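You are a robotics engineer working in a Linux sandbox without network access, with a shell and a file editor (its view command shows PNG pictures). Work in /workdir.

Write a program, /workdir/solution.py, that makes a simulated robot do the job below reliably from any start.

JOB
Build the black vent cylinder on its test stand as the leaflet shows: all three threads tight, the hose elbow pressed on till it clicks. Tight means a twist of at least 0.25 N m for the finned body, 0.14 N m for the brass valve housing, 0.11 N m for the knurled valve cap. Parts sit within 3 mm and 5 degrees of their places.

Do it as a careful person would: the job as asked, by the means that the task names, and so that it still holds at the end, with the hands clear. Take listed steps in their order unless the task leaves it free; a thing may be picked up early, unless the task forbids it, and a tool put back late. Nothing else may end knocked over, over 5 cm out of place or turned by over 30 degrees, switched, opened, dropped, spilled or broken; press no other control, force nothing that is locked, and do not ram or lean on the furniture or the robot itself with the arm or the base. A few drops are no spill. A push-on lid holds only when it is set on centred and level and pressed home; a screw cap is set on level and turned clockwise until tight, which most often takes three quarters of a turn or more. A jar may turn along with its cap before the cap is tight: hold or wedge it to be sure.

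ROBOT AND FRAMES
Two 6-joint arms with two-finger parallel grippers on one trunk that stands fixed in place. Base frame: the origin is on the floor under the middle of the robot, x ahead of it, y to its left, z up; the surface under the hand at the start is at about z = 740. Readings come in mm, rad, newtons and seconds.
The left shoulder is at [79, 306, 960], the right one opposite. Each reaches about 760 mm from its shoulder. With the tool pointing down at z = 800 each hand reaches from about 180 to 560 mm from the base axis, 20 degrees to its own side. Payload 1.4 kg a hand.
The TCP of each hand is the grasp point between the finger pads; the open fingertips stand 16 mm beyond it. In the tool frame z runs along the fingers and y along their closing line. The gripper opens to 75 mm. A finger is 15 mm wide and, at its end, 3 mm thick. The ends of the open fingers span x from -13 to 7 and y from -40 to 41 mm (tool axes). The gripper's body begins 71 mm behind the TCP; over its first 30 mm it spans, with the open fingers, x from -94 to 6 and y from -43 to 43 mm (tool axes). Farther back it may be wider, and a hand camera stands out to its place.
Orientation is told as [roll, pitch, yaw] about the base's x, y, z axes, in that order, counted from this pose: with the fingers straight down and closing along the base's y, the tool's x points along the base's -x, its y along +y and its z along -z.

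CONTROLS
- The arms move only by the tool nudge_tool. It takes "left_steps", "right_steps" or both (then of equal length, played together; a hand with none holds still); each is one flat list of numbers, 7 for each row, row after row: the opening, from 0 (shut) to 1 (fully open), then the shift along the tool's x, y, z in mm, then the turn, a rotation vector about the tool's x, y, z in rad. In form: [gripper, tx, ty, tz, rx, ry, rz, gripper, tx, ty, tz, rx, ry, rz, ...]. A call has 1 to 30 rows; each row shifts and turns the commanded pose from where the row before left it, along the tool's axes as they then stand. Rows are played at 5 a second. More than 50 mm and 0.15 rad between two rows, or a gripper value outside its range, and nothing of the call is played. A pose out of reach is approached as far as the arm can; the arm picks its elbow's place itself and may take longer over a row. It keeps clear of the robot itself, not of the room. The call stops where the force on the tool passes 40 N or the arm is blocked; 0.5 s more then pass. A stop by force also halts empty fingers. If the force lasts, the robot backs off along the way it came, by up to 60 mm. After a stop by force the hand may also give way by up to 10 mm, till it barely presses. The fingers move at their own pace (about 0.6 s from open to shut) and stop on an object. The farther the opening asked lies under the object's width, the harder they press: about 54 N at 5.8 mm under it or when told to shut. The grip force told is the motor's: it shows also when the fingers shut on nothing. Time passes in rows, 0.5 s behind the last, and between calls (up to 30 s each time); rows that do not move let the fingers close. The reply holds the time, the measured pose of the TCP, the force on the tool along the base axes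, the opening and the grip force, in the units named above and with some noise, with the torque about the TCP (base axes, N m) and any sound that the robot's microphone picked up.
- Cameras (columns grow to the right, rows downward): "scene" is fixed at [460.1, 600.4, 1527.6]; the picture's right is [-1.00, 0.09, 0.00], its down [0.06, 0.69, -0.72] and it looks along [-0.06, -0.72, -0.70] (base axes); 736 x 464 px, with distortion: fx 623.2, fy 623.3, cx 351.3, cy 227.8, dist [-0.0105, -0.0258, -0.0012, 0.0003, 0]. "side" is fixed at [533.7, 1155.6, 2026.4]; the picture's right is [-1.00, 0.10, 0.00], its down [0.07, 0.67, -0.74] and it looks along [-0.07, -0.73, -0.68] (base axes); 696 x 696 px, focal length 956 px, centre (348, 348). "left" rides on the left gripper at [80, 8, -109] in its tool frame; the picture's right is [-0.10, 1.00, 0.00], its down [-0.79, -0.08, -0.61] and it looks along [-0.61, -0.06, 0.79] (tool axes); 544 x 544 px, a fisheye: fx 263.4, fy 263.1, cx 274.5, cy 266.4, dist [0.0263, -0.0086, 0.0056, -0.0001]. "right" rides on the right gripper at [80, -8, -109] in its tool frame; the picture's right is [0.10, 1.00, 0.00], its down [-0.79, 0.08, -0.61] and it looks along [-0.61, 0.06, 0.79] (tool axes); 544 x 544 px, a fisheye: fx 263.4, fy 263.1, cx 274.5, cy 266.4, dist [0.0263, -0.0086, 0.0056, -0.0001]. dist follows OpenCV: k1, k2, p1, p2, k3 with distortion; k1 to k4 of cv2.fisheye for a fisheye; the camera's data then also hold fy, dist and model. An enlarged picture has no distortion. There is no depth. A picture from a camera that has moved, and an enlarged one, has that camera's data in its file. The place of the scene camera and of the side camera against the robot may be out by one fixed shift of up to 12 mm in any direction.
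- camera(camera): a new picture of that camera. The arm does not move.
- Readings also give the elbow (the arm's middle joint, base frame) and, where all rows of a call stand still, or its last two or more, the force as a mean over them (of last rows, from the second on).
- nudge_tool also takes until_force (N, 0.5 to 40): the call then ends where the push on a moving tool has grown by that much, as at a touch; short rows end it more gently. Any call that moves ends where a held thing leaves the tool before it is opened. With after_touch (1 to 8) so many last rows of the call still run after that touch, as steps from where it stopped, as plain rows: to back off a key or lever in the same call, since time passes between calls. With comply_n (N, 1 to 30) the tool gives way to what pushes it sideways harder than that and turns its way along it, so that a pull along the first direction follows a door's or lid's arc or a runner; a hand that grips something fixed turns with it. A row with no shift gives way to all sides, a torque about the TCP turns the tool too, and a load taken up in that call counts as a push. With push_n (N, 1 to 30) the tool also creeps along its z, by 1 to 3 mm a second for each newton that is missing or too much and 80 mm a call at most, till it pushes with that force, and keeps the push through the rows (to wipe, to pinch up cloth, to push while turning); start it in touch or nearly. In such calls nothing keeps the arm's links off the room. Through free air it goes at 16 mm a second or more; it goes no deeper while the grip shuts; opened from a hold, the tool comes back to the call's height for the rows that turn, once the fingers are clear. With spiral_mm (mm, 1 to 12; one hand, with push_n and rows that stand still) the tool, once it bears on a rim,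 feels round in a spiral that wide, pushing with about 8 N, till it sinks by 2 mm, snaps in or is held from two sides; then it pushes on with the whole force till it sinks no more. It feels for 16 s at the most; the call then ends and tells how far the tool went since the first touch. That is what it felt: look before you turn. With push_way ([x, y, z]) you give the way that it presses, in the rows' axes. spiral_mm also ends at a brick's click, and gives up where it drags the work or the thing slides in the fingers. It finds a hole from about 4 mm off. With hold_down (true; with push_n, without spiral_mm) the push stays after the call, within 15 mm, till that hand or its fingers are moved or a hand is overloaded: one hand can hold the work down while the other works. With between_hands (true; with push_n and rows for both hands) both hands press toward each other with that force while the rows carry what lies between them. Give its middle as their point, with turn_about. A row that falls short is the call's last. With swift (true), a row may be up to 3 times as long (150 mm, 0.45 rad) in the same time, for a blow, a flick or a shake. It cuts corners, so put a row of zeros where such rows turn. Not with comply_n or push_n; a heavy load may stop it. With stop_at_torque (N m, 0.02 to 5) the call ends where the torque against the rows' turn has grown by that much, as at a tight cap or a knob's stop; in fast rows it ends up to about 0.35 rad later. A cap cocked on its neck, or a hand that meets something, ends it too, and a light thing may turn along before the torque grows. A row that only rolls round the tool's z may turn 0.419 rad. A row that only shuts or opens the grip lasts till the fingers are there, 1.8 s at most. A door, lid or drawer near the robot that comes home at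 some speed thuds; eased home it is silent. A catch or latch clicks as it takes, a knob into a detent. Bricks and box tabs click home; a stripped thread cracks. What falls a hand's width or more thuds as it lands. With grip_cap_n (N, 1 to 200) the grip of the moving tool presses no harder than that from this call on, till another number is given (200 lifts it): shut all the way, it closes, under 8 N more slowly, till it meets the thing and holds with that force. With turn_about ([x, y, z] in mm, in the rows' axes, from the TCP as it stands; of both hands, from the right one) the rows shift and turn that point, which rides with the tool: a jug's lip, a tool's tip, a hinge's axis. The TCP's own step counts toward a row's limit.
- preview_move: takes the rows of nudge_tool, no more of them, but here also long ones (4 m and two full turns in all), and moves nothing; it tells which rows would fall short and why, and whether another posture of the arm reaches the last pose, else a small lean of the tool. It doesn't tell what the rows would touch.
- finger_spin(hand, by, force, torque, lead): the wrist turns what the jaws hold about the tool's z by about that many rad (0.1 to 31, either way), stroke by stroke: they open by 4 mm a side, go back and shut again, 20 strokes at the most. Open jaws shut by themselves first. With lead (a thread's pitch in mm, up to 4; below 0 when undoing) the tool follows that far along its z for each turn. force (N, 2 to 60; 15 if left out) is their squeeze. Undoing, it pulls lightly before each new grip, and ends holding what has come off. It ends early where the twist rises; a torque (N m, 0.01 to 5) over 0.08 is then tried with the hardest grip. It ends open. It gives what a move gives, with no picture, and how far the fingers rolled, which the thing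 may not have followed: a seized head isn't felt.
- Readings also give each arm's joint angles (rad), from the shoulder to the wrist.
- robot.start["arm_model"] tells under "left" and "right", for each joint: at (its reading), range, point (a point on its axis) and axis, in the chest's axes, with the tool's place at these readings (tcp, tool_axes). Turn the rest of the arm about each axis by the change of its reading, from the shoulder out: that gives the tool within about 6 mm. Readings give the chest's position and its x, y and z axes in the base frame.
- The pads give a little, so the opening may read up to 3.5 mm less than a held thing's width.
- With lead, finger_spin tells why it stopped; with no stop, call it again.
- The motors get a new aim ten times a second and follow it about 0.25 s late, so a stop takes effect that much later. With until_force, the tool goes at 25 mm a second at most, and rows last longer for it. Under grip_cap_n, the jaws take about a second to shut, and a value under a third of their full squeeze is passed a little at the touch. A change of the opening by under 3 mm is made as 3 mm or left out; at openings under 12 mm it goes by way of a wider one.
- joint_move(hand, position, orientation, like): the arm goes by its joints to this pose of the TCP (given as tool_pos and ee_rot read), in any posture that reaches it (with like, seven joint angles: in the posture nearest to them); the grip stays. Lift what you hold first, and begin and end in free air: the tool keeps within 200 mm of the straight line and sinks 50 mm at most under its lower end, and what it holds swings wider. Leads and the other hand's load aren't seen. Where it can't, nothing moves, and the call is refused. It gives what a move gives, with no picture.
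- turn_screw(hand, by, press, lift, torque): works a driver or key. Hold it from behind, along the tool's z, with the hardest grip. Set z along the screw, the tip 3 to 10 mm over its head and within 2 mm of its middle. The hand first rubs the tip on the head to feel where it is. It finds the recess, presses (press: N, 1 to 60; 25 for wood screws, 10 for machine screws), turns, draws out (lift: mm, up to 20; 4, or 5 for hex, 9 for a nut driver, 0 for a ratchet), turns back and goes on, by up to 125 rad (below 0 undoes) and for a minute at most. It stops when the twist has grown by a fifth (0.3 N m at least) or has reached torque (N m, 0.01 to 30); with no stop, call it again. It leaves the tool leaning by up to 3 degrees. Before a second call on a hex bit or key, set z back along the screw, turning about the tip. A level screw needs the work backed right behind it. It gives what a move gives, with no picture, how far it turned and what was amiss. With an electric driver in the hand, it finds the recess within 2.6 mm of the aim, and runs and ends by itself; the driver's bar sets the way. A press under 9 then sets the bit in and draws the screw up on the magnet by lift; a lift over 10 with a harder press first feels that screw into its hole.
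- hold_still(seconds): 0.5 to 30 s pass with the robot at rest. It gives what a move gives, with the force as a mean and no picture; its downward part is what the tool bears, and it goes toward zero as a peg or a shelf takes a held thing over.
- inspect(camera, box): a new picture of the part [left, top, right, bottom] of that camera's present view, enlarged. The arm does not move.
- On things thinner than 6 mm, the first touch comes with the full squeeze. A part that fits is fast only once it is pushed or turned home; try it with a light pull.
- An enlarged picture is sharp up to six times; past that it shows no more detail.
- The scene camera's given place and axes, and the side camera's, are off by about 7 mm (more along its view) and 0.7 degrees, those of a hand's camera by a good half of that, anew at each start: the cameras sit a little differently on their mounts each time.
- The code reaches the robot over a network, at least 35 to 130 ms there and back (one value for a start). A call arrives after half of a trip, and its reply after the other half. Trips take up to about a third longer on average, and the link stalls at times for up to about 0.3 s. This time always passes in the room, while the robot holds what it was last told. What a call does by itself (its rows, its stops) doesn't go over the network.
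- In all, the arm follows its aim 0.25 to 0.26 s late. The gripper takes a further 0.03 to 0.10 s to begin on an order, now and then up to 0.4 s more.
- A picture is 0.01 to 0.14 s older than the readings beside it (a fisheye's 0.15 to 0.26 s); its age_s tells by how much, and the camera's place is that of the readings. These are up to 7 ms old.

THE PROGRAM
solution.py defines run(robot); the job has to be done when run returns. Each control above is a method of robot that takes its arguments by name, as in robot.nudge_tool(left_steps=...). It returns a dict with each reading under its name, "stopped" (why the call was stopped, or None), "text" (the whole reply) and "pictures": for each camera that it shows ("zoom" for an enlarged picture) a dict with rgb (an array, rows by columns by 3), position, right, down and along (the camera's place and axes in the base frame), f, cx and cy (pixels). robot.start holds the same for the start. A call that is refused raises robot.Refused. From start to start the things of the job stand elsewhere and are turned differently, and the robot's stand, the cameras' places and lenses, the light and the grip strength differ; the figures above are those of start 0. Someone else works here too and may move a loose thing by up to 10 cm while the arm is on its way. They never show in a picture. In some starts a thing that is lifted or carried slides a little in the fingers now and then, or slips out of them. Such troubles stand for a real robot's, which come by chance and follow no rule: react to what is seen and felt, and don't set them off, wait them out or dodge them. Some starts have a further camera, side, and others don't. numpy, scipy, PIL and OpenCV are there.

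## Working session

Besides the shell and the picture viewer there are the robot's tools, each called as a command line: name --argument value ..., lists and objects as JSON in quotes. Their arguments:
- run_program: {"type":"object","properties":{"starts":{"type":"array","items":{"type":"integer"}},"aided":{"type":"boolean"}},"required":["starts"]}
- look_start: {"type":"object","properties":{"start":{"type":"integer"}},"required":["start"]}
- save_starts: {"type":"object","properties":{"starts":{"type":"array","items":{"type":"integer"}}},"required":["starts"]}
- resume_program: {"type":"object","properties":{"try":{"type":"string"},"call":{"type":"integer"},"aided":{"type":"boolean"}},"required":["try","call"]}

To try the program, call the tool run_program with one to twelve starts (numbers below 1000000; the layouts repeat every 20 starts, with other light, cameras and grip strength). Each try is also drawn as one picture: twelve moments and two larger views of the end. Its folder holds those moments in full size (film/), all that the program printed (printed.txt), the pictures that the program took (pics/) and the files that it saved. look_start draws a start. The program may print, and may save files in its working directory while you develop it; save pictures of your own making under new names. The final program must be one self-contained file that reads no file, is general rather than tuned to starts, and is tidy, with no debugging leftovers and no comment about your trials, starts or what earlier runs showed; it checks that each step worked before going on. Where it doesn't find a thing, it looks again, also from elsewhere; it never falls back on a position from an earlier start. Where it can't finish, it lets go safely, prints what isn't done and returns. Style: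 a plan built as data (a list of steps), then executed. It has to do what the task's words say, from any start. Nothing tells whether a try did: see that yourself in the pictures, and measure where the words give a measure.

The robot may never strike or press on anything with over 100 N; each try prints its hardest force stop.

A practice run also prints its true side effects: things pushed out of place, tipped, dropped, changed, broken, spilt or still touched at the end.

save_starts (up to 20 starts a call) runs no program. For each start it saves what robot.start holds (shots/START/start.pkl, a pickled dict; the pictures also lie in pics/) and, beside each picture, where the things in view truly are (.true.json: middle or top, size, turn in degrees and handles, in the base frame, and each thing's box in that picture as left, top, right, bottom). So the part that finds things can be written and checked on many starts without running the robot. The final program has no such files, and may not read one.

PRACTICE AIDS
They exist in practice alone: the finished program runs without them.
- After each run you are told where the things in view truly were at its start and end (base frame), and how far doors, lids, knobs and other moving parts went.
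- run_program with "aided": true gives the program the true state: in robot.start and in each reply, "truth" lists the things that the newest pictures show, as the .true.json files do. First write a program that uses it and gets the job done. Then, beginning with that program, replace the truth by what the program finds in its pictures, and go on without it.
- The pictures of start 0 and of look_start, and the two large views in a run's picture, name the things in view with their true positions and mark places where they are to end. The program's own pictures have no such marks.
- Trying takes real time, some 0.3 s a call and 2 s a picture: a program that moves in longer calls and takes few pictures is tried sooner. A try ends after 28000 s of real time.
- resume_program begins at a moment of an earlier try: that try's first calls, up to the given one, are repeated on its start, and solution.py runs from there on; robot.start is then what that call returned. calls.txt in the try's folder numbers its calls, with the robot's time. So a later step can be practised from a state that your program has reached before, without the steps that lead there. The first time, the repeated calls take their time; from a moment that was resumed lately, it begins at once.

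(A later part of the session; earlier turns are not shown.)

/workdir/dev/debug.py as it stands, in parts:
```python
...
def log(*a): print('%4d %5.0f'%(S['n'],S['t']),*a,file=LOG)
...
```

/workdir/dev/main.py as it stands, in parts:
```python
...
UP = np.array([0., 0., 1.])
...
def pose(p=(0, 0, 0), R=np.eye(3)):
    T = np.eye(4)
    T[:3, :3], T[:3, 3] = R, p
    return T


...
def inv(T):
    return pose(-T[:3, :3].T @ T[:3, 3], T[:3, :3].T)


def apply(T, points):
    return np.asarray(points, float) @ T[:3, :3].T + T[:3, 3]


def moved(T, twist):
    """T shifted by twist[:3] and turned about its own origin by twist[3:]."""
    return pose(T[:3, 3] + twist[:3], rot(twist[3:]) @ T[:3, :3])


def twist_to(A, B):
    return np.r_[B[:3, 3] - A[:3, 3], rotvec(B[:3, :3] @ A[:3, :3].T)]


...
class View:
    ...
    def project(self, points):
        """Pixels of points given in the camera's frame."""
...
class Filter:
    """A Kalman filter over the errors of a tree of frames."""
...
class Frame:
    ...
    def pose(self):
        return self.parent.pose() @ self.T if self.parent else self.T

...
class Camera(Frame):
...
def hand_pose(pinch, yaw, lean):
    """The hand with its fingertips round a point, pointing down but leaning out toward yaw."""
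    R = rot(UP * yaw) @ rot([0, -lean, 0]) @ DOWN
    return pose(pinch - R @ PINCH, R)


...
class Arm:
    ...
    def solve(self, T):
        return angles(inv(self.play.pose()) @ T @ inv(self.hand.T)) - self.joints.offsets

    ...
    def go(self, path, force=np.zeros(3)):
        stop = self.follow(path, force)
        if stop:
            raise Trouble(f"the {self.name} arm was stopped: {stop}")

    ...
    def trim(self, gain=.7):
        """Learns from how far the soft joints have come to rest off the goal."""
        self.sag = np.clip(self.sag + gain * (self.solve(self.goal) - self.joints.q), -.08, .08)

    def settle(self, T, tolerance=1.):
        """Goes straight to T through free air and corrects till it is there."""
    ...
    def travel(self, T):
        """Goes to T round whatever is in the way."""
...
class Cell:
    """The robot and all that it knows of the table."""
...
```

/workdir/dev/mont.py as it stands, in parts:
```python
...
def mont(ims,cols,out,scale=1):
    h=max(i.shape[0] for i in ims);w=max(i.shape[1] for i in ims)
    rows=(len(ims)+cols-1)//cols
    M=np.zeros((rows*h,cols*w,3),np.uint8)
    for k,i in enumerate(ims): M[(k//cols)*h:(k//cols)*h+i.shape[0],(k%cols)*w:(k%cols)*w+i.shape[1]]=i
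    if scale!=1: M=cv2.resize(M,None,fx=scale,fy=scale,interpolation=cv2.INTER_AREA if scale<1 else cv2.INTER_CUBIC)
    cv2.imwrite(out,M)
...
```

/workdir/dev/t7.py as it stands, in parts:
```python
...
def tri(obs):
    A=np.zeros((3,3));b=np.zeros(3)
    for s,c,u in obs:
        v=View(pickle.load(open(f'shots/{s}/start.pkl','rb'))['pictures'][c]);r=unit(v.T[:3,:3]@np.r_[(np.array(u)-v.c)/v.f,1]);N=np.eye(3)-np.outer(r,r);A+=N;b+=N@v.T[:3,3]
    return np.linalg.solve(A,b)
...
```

```bash
cd /workdir; cat src/p6_cell.py src/p7_skills.py; cat dev/debug.py dev/build.sh dev/finds.sh
```

```text
# ---------------------------------------------------------------------------------------- looking at the work cell

LEEWAY = np.diag([1, 1, 1.5, .015, .015, .015]) ** 2
ON_TABLE = np.array([1, 1, 0, 0, 0, 0])
SPAN = 60
TILES = [np.array([x, y, TABLE]) for x in (290, 530, 770) for y in range(-600, 601, 4 * SPAN)]
CORNERS = np.array([(-1, -1, 0), (-1, 1, 0), (1, 1, 0), (1, -1, 0)])


class Cell:
    """The robot and all that it knows of the table."""

    def __init__(self, robot):
        self.robot, self.kalman = robot, Filter()
        self.arms = [Arm(self, "left"), Arm(self, "right")]
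        self.cameras = [Camera(self.kalman, name, picture, None, np.eye(4), (9, 9, 9, .012, .012, .012))
                        for name, picture in robot.start["pictures"].items() if name in ("scene", "side")]
        self.cameras += [arm.camera for arm in self.arms]
        self.things = {name: Thing(self.kalman, name) for name in KINDS}
        self.stand = self.things["stand"]
        self.column = Frame(self.kalman, self.stand, spread=(.4, .4, 0, .01, .01, 0))
        self.stack, self.fixtures = [self.stand], []
        self.shots, self.resting, self.heard = {}, True, ""

    def call(self, control, **arguments):
        try:
            reply = getattr(self.robot, control)(**arguments)
        except self.robot.Refused as refusal:
            raise Trouble(f"{control} was refused: {refusal}") from refusal
        if "left_tool_pos" in reply:
            self.shots, self.resting = {}, control == "hold_still"
            self.heard += "".join(line for line in reply["text"].splitlines() if line.startswith("heard"))
            for arm in self.arms:
                arm.read(reply)
        return reply

    def rest(self):
        if not self.resting:
            self.call("hold_still", seconds=.5)

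    def others(self, *but):
        return [thing for thing in self.things.values() if thing.known and thing not in but]

    def blocks(self, *but):
        return self.fixtures + [block for thing in self.others(*but) for block in thing.blocks()]

    def screens(self, camera, points, *but):
        """The hands and things that may hide some of the points (camera frame) from a camera."""
        near = [(hand_shape(arm.width), arm.hand, 1.5) for arm in self.arms]
        near += [(thing.kind.shape, thing, .5) for thing in self.others(*but)]
        near = [(shape, inv(frame.pose()) @ camera.pose(), grow) for shape, frame, grow in near]
        return [(shape, M, grow) for shape, M, grow in near if shape.hides(M[:3, 3], apply(M, points), 5).any()]

    def zoom(self, camera, pixels, margin):
        box = np.clip([pixels.min(0) - margin, pixels.max(0) + margin], 0, camera.lens.size)
        return View(self.call("inspect", camera=camera.name, box=box.ravel().tolist())["pictures"]["zoom"], camera)

    def bearing_on(self, thing, camera):
        """The thing's pose in the camera's frame, and how that changes with the filter's states."""
        to_camera, place = inv(camera.pose()), thing.place()
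        return to_camera @ thing.pose(), np.kron(np.eye(2), to_camera[:3, :3]) @ (thing.slopes(place)
                                                                                  - camera.slopes(place))

    def sight(self, thing, camera):
        """Fits a thing in an enlarged picture and learns from it. Tells whether it showed; None if it could not."""
        self.rest()
        kind, (M, H) = thing.kind, self.bearing_on(thing, camera)
        spread = H @ self.kalman.P @ H.T
        screens = self.screens(camera, apply(M, kind.shape.points), thing)
        points, pixels, _, share = camera.lens.trace(kind.shape, M, screens)
        if share < .25:
            return None
        shift = camera.lens.slopes(M[:3, 3])
        view = self.zoom(camera, pixels, 3 * np.sqrt(np.diag(shift @ spread[:3, :3] @ shift.T)) + 12)
        view = view.suited(kind, points[:, 2].mean(), 4)
        axis = np.r_[0, 0, 0, M[:3, 2]]
        spins = kind.spins(2.5 * np.sqrt(axis @ spread @ axis))
        narrow = np.eye(6) - np.outer(axis, axis) * (1 - 1 / len(spins))
        seen = fit(view, kind, M, 3 * narrow @ spread @ narrow.T + LEEWAY, spins, screens)
        if seen.quality < .7 * kind.clear:
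            return False
        thing.T = spun(thing.T, seen.spin)
        thing.unsettle(abs(seen.spin))
        doubt = np.repeat([.0005 * M[2, 3] + .1 * kind.shape.step + .05 * np.linalg.norm(seen.twist[:3]),
                           .002 + .1 * np.linalg.norm(seen.twist[3:])], 3)
        damping = np.linalg.inv(np.eye(6) + seen.information * doubt ** 2)
        self.kalman.update(H, damping @ seen.information, damping @ seen.evidence)
        return True

    def look(self, thing, cameras=None):
        """How many of the cameras see the thing about where it is expected."""
        return sum(bool(self.sight(thing, camera)) for camera in cameras or self.cameras)

    def tile(self, camera, middle):
        """An enlarged picture of a square of the table, or None if the camera does not see it."""
        key = (camera.name, *middle)
        if key not in self.shots:
            steps = np.linspace(-2.3 * SPAN, 2.3 * SPAN, 7)
            points = apply(inv(camera.pose()), middle + list(itertools.product(steps, steps, (0, 40))))
            pixels = camera.lens.project(points)
            shown = camera.lens.inside(pixels)
            self.shots[key] = self.zoom(camera, pixels[shown], 10) if shown.sum() > 8 else None
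        return self.shots[key]

    def picture(self, camera):
        if camera.name not in self.shots:
            self.shots[camera.name] = View(self.call("camera", camera=camera.name)["pictures"][camera.name], camera)
        return self.shots[camera.name]

    def candidates(self, thing, camera, tiles, postures):
        to_camera, found = inv(camera.pose()), []
        taken = [apply(to_camera @ other.pose(), other.kind.shape.points) for other in self.others(thing)]
        for middle in tiles:
            view = self.picture(camera) if thing.kind.extent > 25 else self.tile(camera, middle)
            for spot in middle + SPAN * CORNERS if view else ():
                if camera.lens.inside(camera.lens.project(apply(to_camera, spot)), -20):
                    found.append(scan(view, thing.kind, spot, postures, SPAN, taken))
            if view and thing.kind.extent <= 25:
                view.cache.clear()
        return [T for score, T in sorted(found, key=lambda entry: -entry[0])[:3] if score > .3]

    def confirm(self, thing, T, camera):
        """Takes it that a thing stands where one camera suggests, if two cameras then see it there."""
        saved = self.kalman.save()
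        thing.put(None, T, 60 * ON_TABLE, spin=3 * thing.kind.shape.step / thing.kind.extent)
        M, H = self.bearing_on(thing, camera)
        self.kalman.update(H[:3], (np.eye(3) - np.outer(unit(M[:3, 3]), unit(M[:3, 3]))) / (2 * thing.kind.shape.step) ** 2,
                           np.zeros(3))
        if self.sight(thing, camera) and self.look(thing, [other for other in self.cameras if other is not camera]):
            return True
        self.kalman.restore(saved)
        return False

    def find(self, thing, tiles=TILES, postures=None):
        """Scans the table with one camera after another. Tells whether the thing was found."""
        self.rest()
        thing.known = False
        postures = postures or [spun(pose(UP * thing.kind.lift), spin) for spin in thing.kind.spins()]
        return any(self.confirm(thing, T, camera)
                   for camera in self.cameras for T in self.candidates(thing, camera, tiles, postures))


# ------------------------------------------------------------------------------------------------------- survey

LOOKOUTS = [(.1, 260, .55), (.7, 240, .5), (-.45, 280, .6), (.2, 400, .7), (.3, 260, .1)]
EXERCISES = [(330, 960, 0, .25), (340, 940, .9, .3), (380, 950, -.9, .4), (450, 950, 0, .9), (260, 930, .3, .1)]


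def lookout(arm, outward, reach, lean, inward=0.):
    yaw = arm.side * outward
    return hand_pose(arm.base.place() + reach * heading(yaw) + 85 * UP, yaw - arm.side * inward, lean)


def locate(cell, *names):
    """Finds the things that are not known, from one pair of lookouts after another."""
    for station in LOOKOUTS:
        missing = [cell.things[name] for name in names if not cell.things[name].known]
        if not missing:
            return
        for arm in cell.arms:
            arm.travel(lookout(arm, *station))
        for thing in missing:
            cell.find(thing)
    for name in names:
        if not cell.things[name].known:
            raise Trouble(f"the {name} is nowhere to be seen")


def exercise(arm):
    """Looks at the nearest things in several postures. Tells whether they showed where they were expected."""
    cell, home, results = arm.cell, arm.goal, []
    marks = sorted(cell.others(cell.things["leaflet"]), key=lambda thing: arm.reach(thing.place()))[:4]
    facing = np.clip(arm.side * np.mean([arm.facing(thing.place()) for thing in marks]), -.7, .5) * arm.side
    for reach, height, turn, lean in EXERCISES:
        place = arm.base.place() * FLAT + reach * heading(facing - .2 * turn) + UP * height
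        arm.travel(hand_pose(place, facing + turn, lean))
        results += [cell.sight(thing, arm.camera) for thing in marks]
    arm.travel(home)
    return results.count(True) > 4 + 4 * results.count(False)


def calibrate(cell):
    """Learns where the hands and the cameras truly are."""
    for _ in range(3):
        for frame in cell.kalman.frames:
            frame.loosen(frame.spread / 3)
        for thing in cell.others():
            thing.loosen(4 * ON_TABLE)
            thing.unsettle(.03)
            cell.look(thing)
        if all([exercise(arm) for arm in cell.arms]):
            return


def survey(cell):
    locate(cell, "washer", "board", "stand", "body", "sleeve")
    leaflet = cell.things["leaflet"]
    cell.find(leaflet, [tile for tile in TILES if tile[0] > 700],
              [spun(pose(), spin - TURN / 4) for spin in leaflet.kind.spins(1.1)])
    calibrate(cell)
    locate(cell, "cap", "housing", "elbow", "poppet", "spring")


import os,sys,time,pickle,traceback
os.environ['OMP_NUM_THREADS']=os.environ['OPENBLAS_NUM_THREADS']='1'
import main
from main import *
cv2.setNumThreads(1)
np.set_printoptions(precision=1,suppress=True,linewidth=200)
LOG=open('log.txt','w',buffering=1);S=dict(n=0,t=0,truth={},last=None)
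def log(*a): print('%4d %5.0f'%(S['n'],S['t']),*a,file=LOG)
def wrapm(cls,name):
    def deco(f):
        old=getattr(cls,name);setattr(cls,name,lambda *a,**k:f(old,*a,**k))
    return deco
@wrapm(Cell,'call')
def _(old,self,control,**k):
    r=old(self,control,**k);S['n']+=1;S['t']=r.get('clock',S['t']);S['cell']=self
    if 'left_tool_pos' in r: S['r']=r
    S['now']={t['name'].split()[-1]:t for t in r.get('truth',[]) if 'yaw' in t};S['truth'].update(S['now'])
    h=[l for l in r['text'].splitlines() if l.startswith('heard')]
    if r.get('stopped') or h: log('   !',r.get('stopped'),h)
    return r
def true_place(t):
    return np.array([*t['centre'][:2],np.mean(t['foot_top_z'])])-8*heading(np.radians(t['yaw']))*t['name'].endswith('elbow')
@wrapm(main,'fit')
def _(old,view,kind,M,spread,spins,screens):
    s=old(view,kind,M,spread,spins,screens);S['last']=(view,kind.shape,spun(M,s.spin),spread,0,0,screens,s);return s
@wrapm(Cell,'sight')
def _(old,self,thing,camera):
    S['last']=None;M0c=camera.T;self.rest();M0,H=self.bearing_on(thing,camera);C=H@self.kalman.P@H.T;ok=old(self,thing,camera)
    if S['last']:
        view,shape,M,spread,twist,scale,screens,s=S['last'];t=S['now'].get(thing.name)
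        e=apply(thing.pose(),UP*thing.kind.height/2)-true_place(t) if t else ''
        if s.information is None: s.information=np.zeros((6,6))
        d=s.twist@np.linalg.solve(np.eye(6)+s.information@C,s.information@s.twist)
        log('    see %-7s %-5s %s q=%.2f sh=%.2f d2=%.0f w2=%.0f'%(thing.name,camera.name,'ok' if ok else 'NO',s.quality,s.share,d,s.twist@np.linalg.solve(spread,s.twist)),s.twist*[1,1,1,57,57,57],'err',e)
        S.setdefault('rec',[]).append(dict(n=S['n'],thing=thing.name,cam=camera.name,q={a.name:a.joints.q for a in self.arms},M=moved(M,s.twist),I=s.information,quality=s.quality,truth=t,ok=ok,T=thing.pose(),mount=S.setdefault('m'+camera.name,M0c)))
        px=view.trace(shape,moved(M,s.twist),screens)[1];p0=view.trace(shape,M,screens,-1e9)[1]
        if len(px):
            A=np.vstack([px,p0]);c=(A.max(0)+A.min(0))/2;k=300/(np.ptp(A,axis=0).max()*1.2+20)
            im=cv2.warpAffine(np.uint8(np.clip(view.rgb[...,::-1]*(2 if view.rgb.dtype!=np.uint8 else 1),0,255)),np.c_[np.eye(2)*k,150-c*k],(300,300))
            for p in p0[::3]: cv2.circle(im,tuple(np.int32(((p-c)*k+150)*8)),4,(0,255,0),-1,cv2.LINE_AA,3)
            for p in px: cv2.circle(im,tuple(np.int32(((p-c)*k+150)*8)),4,(255,0,255),-1,cv2.LINE_AA,3)
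            cv2.imwrite('s%04d_%s_%s_%s.jpg'%(S['n'],thing.name,camera.name,'ok' if ok else 'NO'),im)
    return ok
@wrapm(Cell,'find')
def _(old,self,thing,*a,**k):
    t0=time.process_time();ok=old(self,thing,*a,**k);t=S['truth'].get(thing.name)
    log('FIND',thing.name,ok,thing.place(),'err',apply(thing.pose(),UP*thing.kind.height/2)-true_place(t) if t and ok else '?','cpu %.1f'%(time.process_time()-t0));return ok
@wrapm(Arm,'settle')
def _(old,self,T,*a,**k):
    n=S['n'];r=old(self,T,*a,**k);log('    settle',self.name,S['n']-n,twist_to(self.hand.pose(),T)*[1,1,1,57,57,57]);return r
cd /workdir; cat src/p*.py > dev/main.py
cd /workdir; for d in runs/$1_*; do echo $d $(grep -v leaflet $d/log.txt | grep -c ' ok ') ok $(grep -v leaflet $d/log.txt | grep -c ' NO ') no d2 $(grep ' ok ' $d/log.txt | sed -E 's/.*d2=([0-9]+).*/\1/' | sort -n | tail -4); grep -E "FIND" $d/log.txt | sed -E 's/.*FIND (...)\w* (.)\w* .*err (.*) cpu.*/\1\2\3/; s/ +/ /g; s/\[ /[/; s/ -?0\.[0-9]? ?\]/]/' | tr '\n' ' '; echo; done
```

run_program --starts '[31,33]' --aided true

```text
start 31: the program ran to its end; ended at 85 s after 129 calls; force stops 0; side effects: none; picture: runs/027_start31/film.png
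truly, at the start (base frame, mm): vent test stand middle [484.0, 294.0, 770.0], turned -103.0 degrees; vent sleeve middle [417.0, 512.0, 776.0], turned 56.0 degrees; sealing washer middle [301.0, 598.0, 764.0], turned -167.0 degrees; valve poppet middle [492.0, 393.0, 753.0], turned 28.0 degrees; valve spring middle [559.0, 142.0, 751.0], turned -151.0 degrees; finned body middle [288.0, 411.0, 801.0], turned 70.0 degrees; brass valve housing middle [546.0, 480.0, 759.0], turned -163.0 degrees; knurled valve cap middle [323.0, 161.0, 757.0], turned -137.0 degrees; hose elbow middle [554.0, 79.0, 751.0], turned 117.0 degrees; washer rest middle [301.0, 598.0, 753.0], turned -77.0 degrees; valve parts board middle [445.0, 95.0, 753.0], turned -90.0 degrees; black coax plug middle [419.0, 797.0, 747.0], turned -90.0 degrees
truly, at the end (base frame, mm): vent test stand middle [484.0, 294.0, 770.0], turned -103.0 degrees; vent sleeve middle [417.0, 512.0, 776.0], turned 56.0 degrees; sealing washer middle [301.0, 598.0, 764.0], turned -167.0 degrees; valve poppet middle [492.0, 393.0, 753.0], turned 28.0 degrees; valve spring middle [559.0, 142.0, 751.0], turned -151.0 degrees; finned body middle [288.0, 411.0, 801.0], turned 70.0 degrees; brass valve housing middle [546.0, 480.0, 759.0], turned -163.0 degrees; knurled valve cap middle [323.0, 161.0, 757.0], turned -137.0 degrees; hose elbow middle [554.0, 79.0, 751.0], turned 117.0 degrees; valve parts board middle [445.0, 95.0, 753.0], turned -90.0 degrees; washer rest middle [301.0, 598.0, 753.0], turned -77.0 degrees
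['scene', 'side', 'left', 'right'] cpu 13

start 33: the program ran to its end; ended at 95 s after 144 calls; force stops 0; side effects: none; picture: runs/027_start33/film.png
truly, at the start (base frame, mm): vent test stand middle [531.0, 7.0, 770.0], turned 8.0 degrees; vent sleeve middle [498.0, 188.0, 776.0], turned 76.0 degrees; sealing washer middle [448.0, 326.0, 764.0], turned 143.0 degrees; valve poppet middle [636.0, -331.0, 753.0], turned 103.0 degrees; valve spring middle [443.0, -145.0, 751.0], turned 160.0 degrees; finned body middle [619.0, 210.0, 801.0], turned 95.0 degrees; brass valve housing middle [644.0, -114.0, 759.0], turned 17.0 degrees; knurled valve cap middle [421.0, 94.0, 757.0], turned -105.0 degrees; hose elbow middle [431.0, -282.0, 751.0], turned -23.0 degrees; washer rest middle [448.0, 326.0, 753.0], turned -127.0 degrees; black coax plug middle [519.0, 497.0, 747.0], turned -90.0 degrees; black coax plug middle [519.0, 553.0, 747.0], turned -90.0 degrees; white coax plug middle [520.0, 587.0, 747.0], turned -90.0 degrees; white coax plug middle [520.0, 643.0, 747.0], turned -90.0 degrees; black coax lead middle [635.0, 524.0, 743.0]
truly, at the end (base frame, mm): vent test stand middle [531.0, 7.0, 770.0], turned 8.0 degrees; vent sleeve middle [498.0, 188.0, 776.0], turned 76.0 degrees; sealing washer middle [448.0, 326.0, 764.0], turned 143.0 degrees; valve poppet middle [636.0, -331.0, 753.0], turned 103.0 degrees; valve spring middle [443.0, -145.0, 751.0], turned 160.0 degrees; finned body middle [619.0, 210.0, 801.0], turned 95.0 degrees; brass valve housing middle [644.0, -114.0, 759.0], turned 17.0 degrees; knurled valve cap middle [421.0, 94.0, 757.0], turned -105.0 degrees; hose elbow middle [431.0, -282.0, 751.0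], turned -23.0 degrees; washer rest middle [448.0, 326.0, 753.0], turned -127.0 degrees; black coax plug middle [519.0, 497.0, 747.0], turned -90.0 degrees; valve parts board middle [545.0, -205.0, 753.0], turned -90.0 degrees; black coax plug middle [519.0, 553.0, 747.0], turned -90.0 degrees
['scene', 'side', 'left', 'right'] cpu 17
```

View /workdir/start0/pics/000_scene.png

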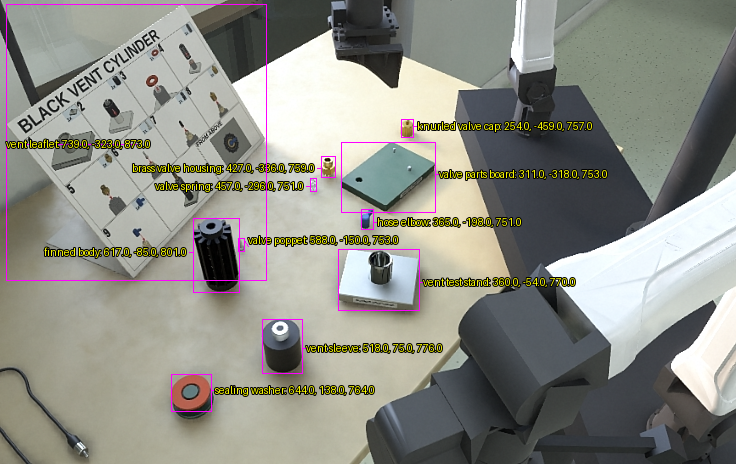

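```bash
cd /workdir; cat dev/top.py; cat dev/ed.py; cat dev/mont.py; cat dev/last.sh; ls tmp | head -50
```

```text
import json,glob,cv2,numpy as np,sys
sys.path.insert(0,'dev')
from mont import mont
def things(s):
    T={}
    for f in glob.glob(f'shots/{s}/pics/*.true.json'):
        for t in json.load(open(f))['things']:
            if 'yaw' in t: T[t['name'].split()[-1]]=t
            elif __name__=='__main__': print(s,t)
    return T
if __name__=='__main__':
  ims=[];k=.29
  for s in range(20):
    im=np.full((265,400,3),255,np.uint8);px=lambda x,y:(int(200-y*k),int(262-x*k))
    for y in (300,-300):
        for r in (450,600): cv2.circle(im,px(60,y),int(r*k),(210,210,210),1)
    T=things(s)
    for n,t in T.items():
        a=np.radians(t['yaw']);R=np.array([[np.cos(a),-np.sin(a)],[np.sin(a),np.cos(a)]]);c=np.array(t['centre'][:2])
        P=[px(*(c+R@(np.array(t['size'][:2])/2*d))) for d in ([1,1],[1,-1],[-1,-1],[-1,1])]
        cv2.polylines(im,[np.array(P)],True,(0,0,255) if n=='stand' else (0,140,0) if n in('board','leaflet') else (0,0,0),1)
        if n not in('rest','board','leaflet','stand'): cv2.putText(im,n[:2],px(c[0]+20,c[1]-20),0,.4,(200,0,0),1)
    cv2.putText(im,str(s)+' '+','.join(n for n in 'stand sleeve washer body housing poppet spring cap elbow board leaflet'.split() if n not in T),(3,255),0,.5,(0,0,0),1);cv2.rectangle(im,(0,0),(399,264),0,1);ims.append(im)
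  mont(ims,4,'tmp/a.png')
import glob
def sub(old,new,count=1):
    hits=[f for f in sorted(glob.glob('/workdir/src/p*.py')) if old in open(f).read()]
    n=sum(open(f).read().count(old) for f in hits)
    assert n>=1 and (count==0 or n==count),('matches',n,old[:70])
    for f in hits:
        s=open(f).read().replace(old,new);open(f,'w').write(s)
def cut(start,end,new):
    hits=[f for f in sorted(glob.glob('/workdir/src/p*.py')) if start in open(f).read()]
    assert len(hits)==1,(hits,start);s=open(hits[0]).read();assert s.count(start)==1,start;a=s.index(start);b=s.index(end,a+1) if end else len(s)
    open(hits[0],'w').write(s[:a]+new+s[b:])
import sys,cv2,numpy as np
def mont(ims,cols,out,scale=1):
    h=max(i.shape[0] for i in ims);w=max(i.shape[1] for i in ims)
    rows=(len(ims)+cols-1)//cols
    M=np.zeros((rows*h,cols*w,3),np.uint8)
    for k,i in enumerate(ims): M[(k//cols)*h:(k//cols)*h+i.shape[0],(k%cols)*w:(k%cols)*w+i.shape[1]]=i
    if scale!=1: M=cv2.resize(M,None,fx=scale,fy=scale,interpolation=cv2.INTER_AREA if scale<1 else cv2.INTER_CUBIC)
    cv2.imwrite(out,M)
if __name__=='__main__':
    ims=[]
    for f in sys.argv[4:]:
        i=cv2.imread(f); cv2.putText(i,'/'.join(f.split('/')[-3:]),(4,14),0,0.5,(0,255,255),1); ims.append(i)
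    mont(ims,int(sys.argv[2]),sys.argv[1],float(sys.argv[3]))
d=$(ls -dt /workdir/runs/* | head -1); echo $d; cut -c1-${1:-260} $d/printed.txt | head -${2:-1000}; tail -1 $d/calls.txt
a.png
b.png
c.png
fits.pkl
hand.pkl
leaf.png
offcal.pkl
poses.pkl
```

```bash
cd /workdir; sh dev/finds.sh 027; python dev/top.py | head -3
```

```text
runs/027_start31 81 ok 0 no d2 17 21 32 197
wasT[-0.5 2.6] boaT[-5.1 1.] staT[-2.2 0.9] bodT[-2.3 1.7] sleT[-1.5 1.1] leaT? capT[-4.2 -0.3] houT[-2.9 -0.8] elbT[-4.1 -1.2] popT[-3.3 -0.8] sprT[-4.2 -1.3] 
runs/027_start33 90 ok 1 no d2 27 27 28 34
wasT[-1.9 -8.8] boaT[0.2 -8.] staT[-0.9 -5.5] bodT[-1.5 -4.3] sleT[-0.9 -4.8] leaT? capT[2.8 0.4] houT[4. 1.3] elbT[4.4 -0.3] popT[4.2 0.6] sprT[3.7 -0.1] 
2 {'name': 'black coax lead', 'centre': [585.0, 424.0, 743.0], 'corners': [[491.0, 397.0, 747.0], [651.0, 393.0, 742.0], [647.0, 452.0, 742.0], [491.0, 453.0, 747.0]], 'top_z': 747.0, 'box': [318, 234, 358, 250]}
2 {'name': 'white coax lead', 'centre': [585.0, 514.0, 743.0], 'corners': [[491.0, 487.0, 747.0], [651.0, 483.0, 742.0], [647.0, 542.0, 742.0], [491.0, 543.0, 747.0]], 'top_z': 747.0, 'box': [299, 213, 345, 233]}
2 {'name': 'black coax lead', 'centre': [585.0, 424.0, 743.0], 'corners': [[491.0, 397.0, 747.0], [651.0, 393.0, 742.0], [647.0, 452.0, 742.0], [491.0, 453.0, 747.0]], 'top_z': 747.0}
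```

View /workdir/tmp/a.png

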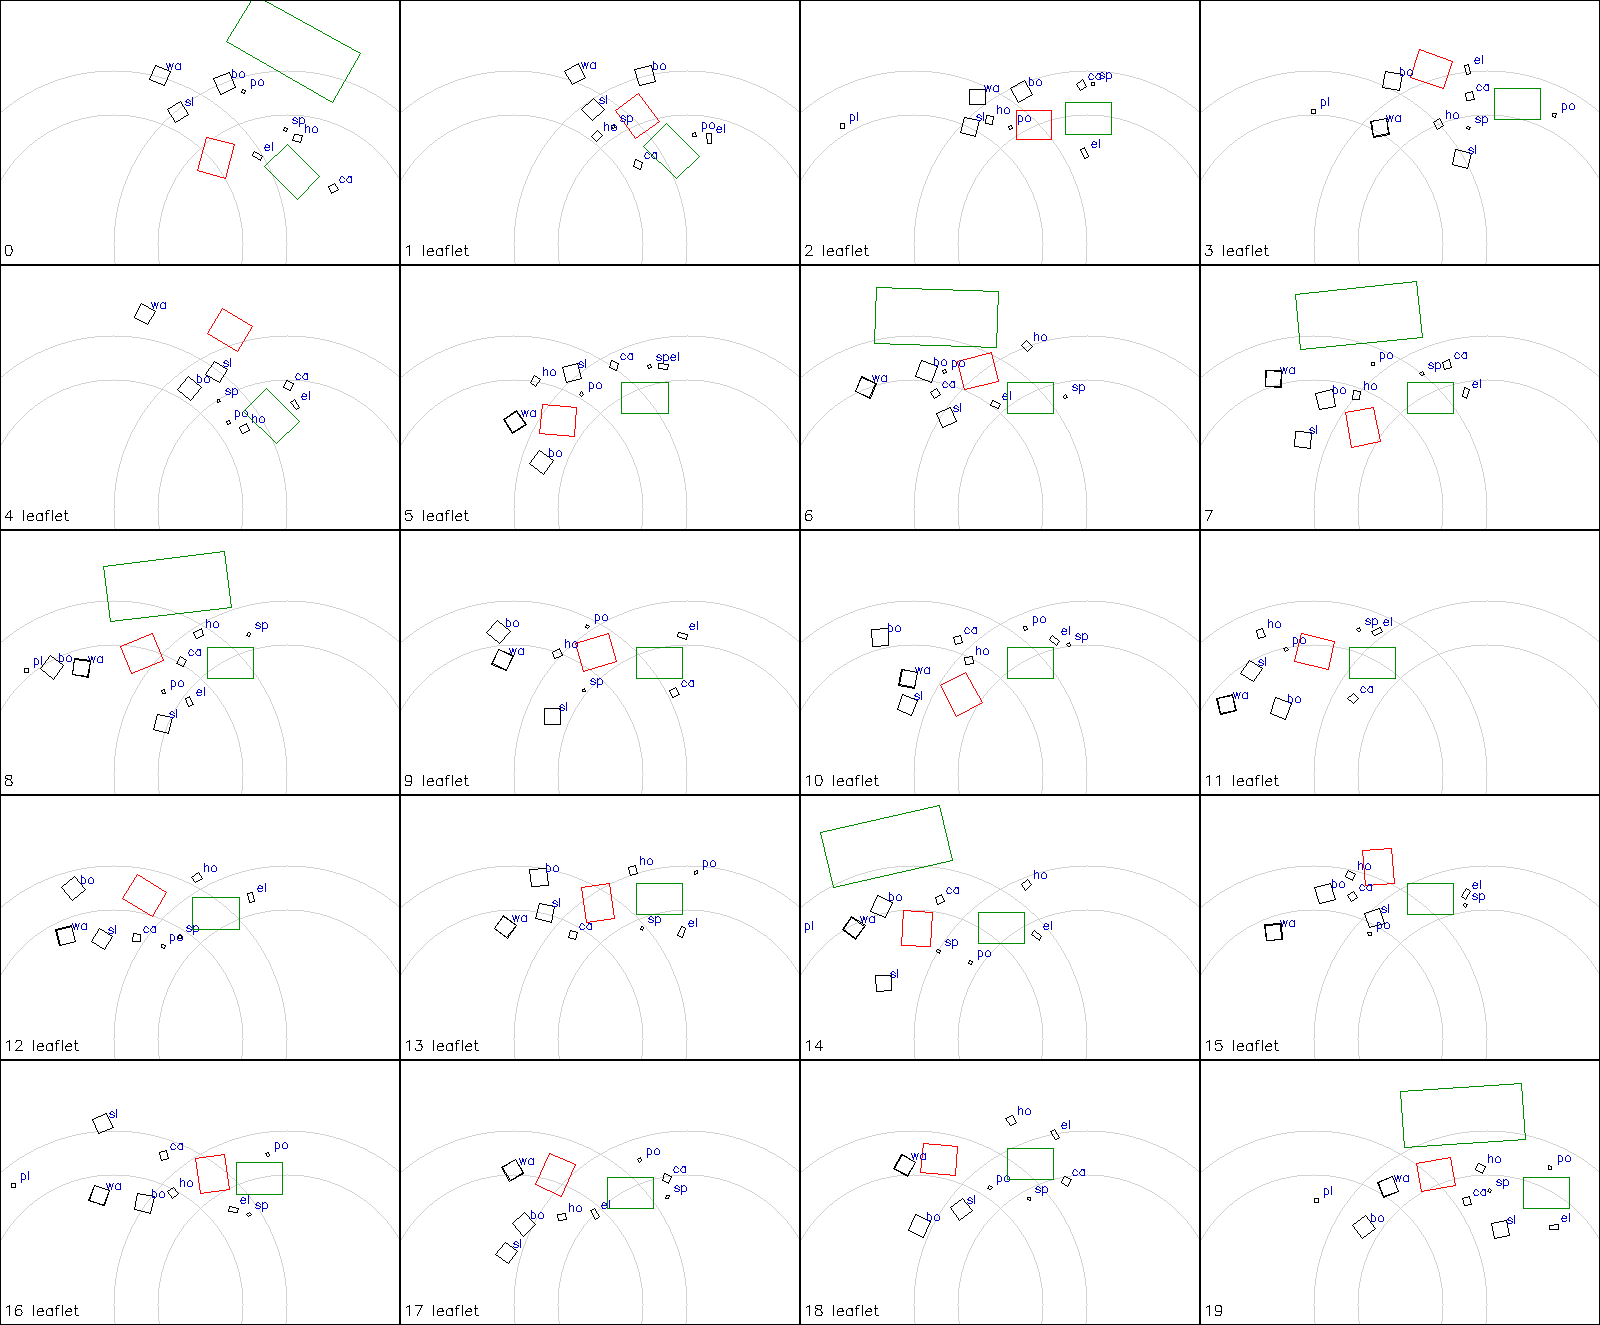

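```bash
cd /workdir; cat > dev/rect2.py <<'E'
import sys,pickle;sys.path.insert(0,'dev')
from main import *
from mont import mont
ims=[]
for s in range(20):
    st=pickle.load(open(f'shots/{s}/start.pkl','rb'));k=Filter();name=sys.argv[1]
    p=st['pictures'][name];c=Camera(k,name,p,None,np.eye(4),np.ones(6))
    X,Y=np.meshgrid(np.arange(850,100,-3.5),np.arange(700,-700,-3.5),indexing='ij')
    P=np.dstack([X,Y,0*X+740]);px=c.lens.project(apply(inv(c.pose()),P)).astype(np.float32)
    im=cv2.remap(np.asarray(p['rgb'])[...,::-1].copy(),px,None,cv2.INTER_LINEAR)
    for x in (300,400):
        for y in (-400,-200,0,200,400): cv2.circle(im,(int((700-y)/3.5),int((850-x)/3.5)),2,(0,0,255),-1)
    cv2.putText(im,str(s),(3,15),0,.5,(0,255,255),1);ims.append(im)
mont(ims,4,'tmp/a.png')
E
python dev/rect2.py scene
```

```text
(no output)
```

View /workdir/tmp/a.png

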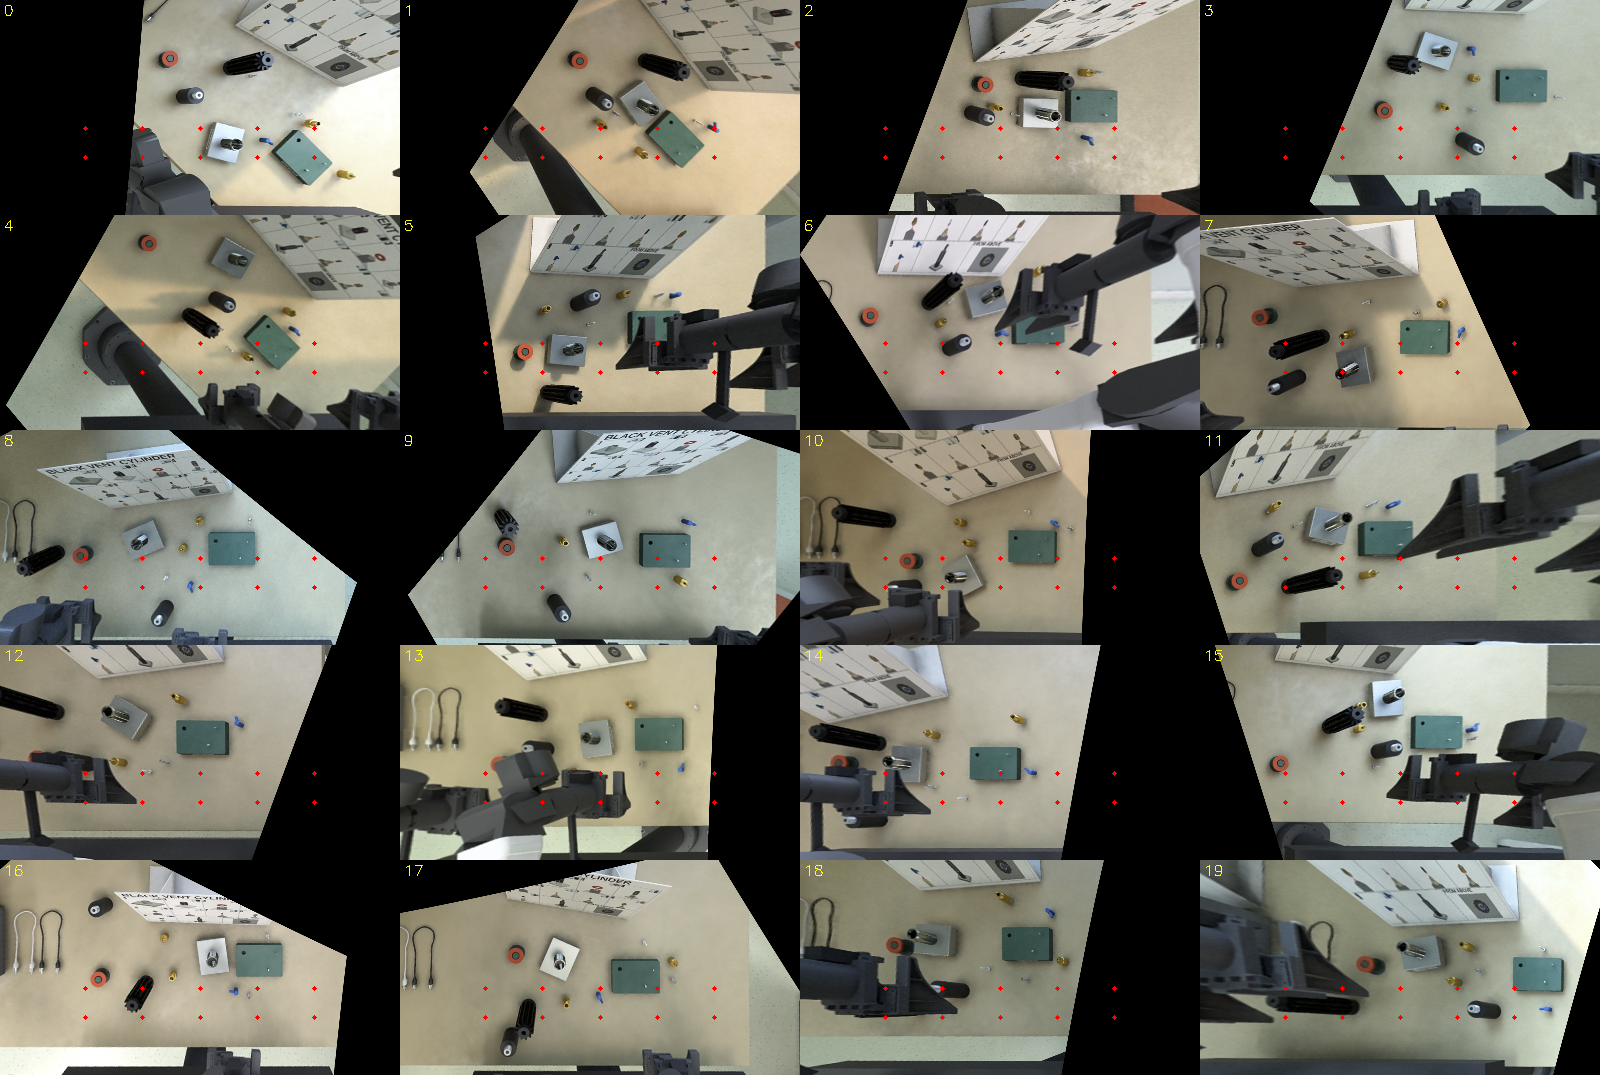

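```bash
cd /workdir; cat > solution.py <<'E'
import sys;sys.path.insert(0,'/workdir/dev')
from debug import *
def run(robot):
    cell=Cell(robot);arm=cell.arms[0];rng=np.random.default_rng(0)
    T0=hand_pose(np.array([400,50,990.]),-.6,.3);arm.travel(T0);arm.settle(T0)
    for mode in 'ABCDE':
        out=[]
        for trial in range(4):
            T=moved(T0,np.r_[rng.normal(0,1.5,3),0,0,0]);q=arm.solve(T);row=[]
            for k in range(6):
                if mode=='A': path=[q]
                if mode=='B': path=[q+a*np.array([1,1,1,2,2,0]) for a in (.016,-.013,.010,-.008,.006,-.004,0)]
                if mode=='C': path=[q+a*np.array([1,-1,-1,2,2,0]) for a in (.02,.02,.013,.007,.003,0)]
                if mode=='D': path=[q]*5
                if mode=='E': path=[arm.solve(pose(UP*(-1.5*k))@T)]
                arm.go(path);e=twist_to(arm.hand.pose(),arm.goal)
                log(mode,trial,k,e[:3],(path[-1]-arm.joints.q)*1000,arm.sag*1000)
                row.append(np.hypot(*e[:2]));arm.trim(.7)
            out.append(row)
        print(mode);print(np.array(out))
E
```

```text
(no output)
```

run_program --starts '[7]' --aided true

```text
start 7: the program ran to its end; ended at 198 s after 124 calls; force stops 0; side effects: none; picture: runs/028_start7/film.png
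truly, at the start (base frame, mm): vent test stand middle [344.0, 128.0, 770.0], turned -169.0 degrees; vent sleeve middle [301.0, 334.0, 776.0], turned -4.0 degrees; sealing washer middle [511.0, 436.0, 764.0], turned 178.0 degrees; valve poppet middle [562.0, 93.0, 753.0], turned 1.0 degrees; valve spring middle [528.0, -76.0, 751.0], turned -49.0 degrees; finned body middle [439.0, 256.0, 801.0], turned -79.0 degrees; brass valve housing middle [454.0, 149.0, 759.0], turned 175.0 degrees; knurled valve cap middle [560.0, -163.0, 757.0], turned -164.0 degrees; hose elbow middle [462.0, -227.0, 751.0], turned 165.0 degrees; washer rest middle [511.0, 436.0, 753.0], turned -92.0 degrees; valve parts board middle [445.0, -105.0, 753.0], turned -90.0 degrees; vent leaflet middle [729.0, 143.0, 873.0], turned -84.0 degrees
truly, at the end (base frame, mm): vent test stand middle [344.0, 128.0, 770.0], turned -169.0 degrees; vent sleeve middle [301.0, 334.0, 776.0], turned -4.0 degrees; sealing washer middle [511.0, 436.0, 764.0], turned 178.0 degrees; valve poppet middle [562.0, 93.0, 753.0], turned 1.0 degrees; valve spring middle [528.0, -76.0, 751.0], turned -49.0 degrees; finned body middle [439.0, 256.0, 801.0], turned -79.0 degrees; brass valve housing middle [454.0, 149.0, 759.0], turned 175.0 degrees; knurled valve cap middle [560.0, -163.0, 757.0], turned -164.0 degrees; hose elbow middle [462.0, -227.0, 751.0], turned 165.0 degrees; valve parts board middle [445.0, -105.0, 753.0], turned -90.0 degrees; vent leaflet middle [729.0, 143.0, 873.0], turned -84.0 degrees
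A
[[0.3 0.3 1.4 1.2 0.3 0.4]
 [1.4 1.2 0.8 0.6 0.2 0.4]
 [1.3 1.3 0.9 0.5 0.4 0.3]
 [1.3 0.9 0.7 1.3 1.3 0.1]]
B
[[2.  0.9 0.8 0.9 0.8 0.1]
 [0.8 1.3 0.9 0.8 0.4 1. ]
 [0.4 0.4 0.6 1.5 1.1 0.9]
 [1.2 0.2 1.1 1.3 1.  0.5]]
C
[[0.3 0.5 0.5 1.3 0.6 0.7]
 [0.4 0.5 1.1 0.6 0.8 0.4]
 [0.7 0.6 0.2 1.  0.6 0.2]
 [0.7 0.6 0.7 0.5 0.3 0.7]]
D
[[1.9 0.9 1.2 1.4 0.3 0.1]
 [1.6 0.6 0.8 0.6 0.5 0.7]
 [1.6 0.7 0.7 0.3 1.3 0.6]
 [2.2 0.8 0.6 1.  0.8 0.7]]
E
[[2.2 0.8 0.1 0.4 0.1 0.4]
 [1.6 0.5 0.7 0.5 0.7 0.6]
 [0.8 0.9 0.4 0.3 0.4 0.8]
 [0.5 0.2 0.2 0.6 0.3 0.4]]
```

```bash
cd /workdir; grep -E " (A|E) [12] " runs/028_start7/log.txt | cut -c11-
```

```text
 A 1 0 [ 1.  -1.   0.3] [ -0.5   7.  -11.6   4.5   1.3   4.3] [-3.3 -9.8 10.6 -5.4 -7.1 -4.4]
 A 1 1 [ 1.2 -0.1  0.1] [ 1.6  5.  -7.9  2.8  1.9  6.3] [-3.6 -4.9  2.5 -2.3 -6.2 -1.4]
 A 1 2 [ 0.2 -0.7 -1.3] [-0.2  8.7 -8.3  5.6  2.4  0.7] [-2.5 -1.4 -3.  -0.3 -4.8  3. ]
 A 1 3 [ 0.1  0.6 -1.4] [ 3.   4.5 -1.7  3.1  4.5  0.8] [-2.6  4.7 -8.8  3.6 -3.1  3.5]
 A 1 4 [ 0.2 -0.   0.1] [ 0.6 -2.6  3.8 -4.3  0.8 -0.4] [ -0.5   7.8 -10.    5.7   0.    4.1]
 A 1 5 [-0.1 -0.4  0.1] [-0.6 -2.6  3.9 -4.3  0.4 -1.5] [-0.1  6.  -7.3  2.7  0.6  3.9]
 A 2 0 [ 0.6  1.1 -1.1] [  4.2  -5.3  12.8 -10.6   3.8   3.1] [-0.6  4.2 -4.6 -0.3  0.9  2.8]
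 A 2 1 [-1.3 -0.1  2.1] [-1.2 -2.9 -4.1  6.9  1.9 -0.2] [ 2.4  0.5  4.3 -7.7  3.6  5. ]
 A 2 2 [-0.8  0.4  1.6] [ 0.5 -2.8 -2.2  4.9  2.4  1.4] [ 1.5 -1.6  1.5 -2.9  4.9  4.8]
 A 2 3 [0.3 0.4 1.6] [-0.9 -1.9 -3.2  2.3 -6.5 -4.7] [ 1.9 -3.6 -0.1  0.6  6.6  5.8]
 A 2 4 [ 0.  -0.4 -0. ] [-1.6  0.1  0.  -1.  -3.1 -3.5] [ 1.2 -4.9 -2.3  2.2  2.1  2.6]
 A 2 5 [ 0.3 -0.   0.1] [-0.4 -2.1  3.2 -3.9 -3.1 -3.3] [ 0.1 -4.8 -2.3  1.5 -0.1  0.1]
 E 1 0 [-0.6 -1.5  5.7] [ -5.1  -2.3 -18.8  13.2  -3.3   0. ] [  3.2  -2.9  27.2 -27.3  -0.7   6.4]
 E 1 1 [0.3 0.4 0.9] [-0.4 -2.3 -0.1 -0.5 -4.2 -0.4] [ -0.3  -4.5  14.1 -18.   -3.    6.4]
 E 1 2 [-0.1  0.7 -0.7] [ 0.4 -3.7  8.2 -5.5 -1.9  0.4] [ -0.6  -6.1  14.  -18.4  -6.    6.1]
 E 1 3 [ 0.2  0.5 -1.7] [ 2.1  0.5  5.7 -4.3  2.1  0.1] [ -0.3  -8.7  19.8 -22.2  -7.3   6.4]
 E 1 4 [-0.2  0.7 -1.1] [ 1.9 -1.   5.5 -2.6  2.  -0.1] [  1.1  -8.3  23.7 -25.2  -5.8   6.4]
 E 1 5 [-0.1  0.6  0.2] [ 1.8 -1.7  1.5  0.1  1.9 -0.2] [  2.4  -9.   27.6 -27.1  -4.4   6.4]
 E 2 0 [ 0.4 -0.6  0.1] [ 0.2  3.4 -5.3  1.9  2.4  1.2] [  3.7 -10.1  28.7 -27.   -3.    6.2]
 E 2 1 [-0.1 -0.9 -1.6] [-1.1  0.9  5.2 -6.1  2.  -0.1] [  3.8  -7.8  24.9 -25.7  -1.4   7. ]
 E 2 2 [-0.4  0.2  1.3] [-0.2  1.4 -7.5  8.1  0.3  0.8] [  3.1  -7.2  28.6 -30.   -0.    7. ]
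 E 2 3 [-0.3  0.2 -0.2] [-0.   0.7 -0.4  1.7  0.4  0.9] [  3.   -6.2  23.3 -24.3   0.2   7.5]
 E 2 4 [-0.2  0.4 -1.3] [ 0.5 -0.3  5.5 -3.2 -0.1 -0.5] [  2.9  -5.7  23.  -23.1   0.5   8.1]
 E 2 5 [0.7 0.3 0.5] [ 1.5 -1.1  0.  -1.9  0.3  1.5] [  3.3  -5.9  26.9 -25.3   0.4   7.8]
```

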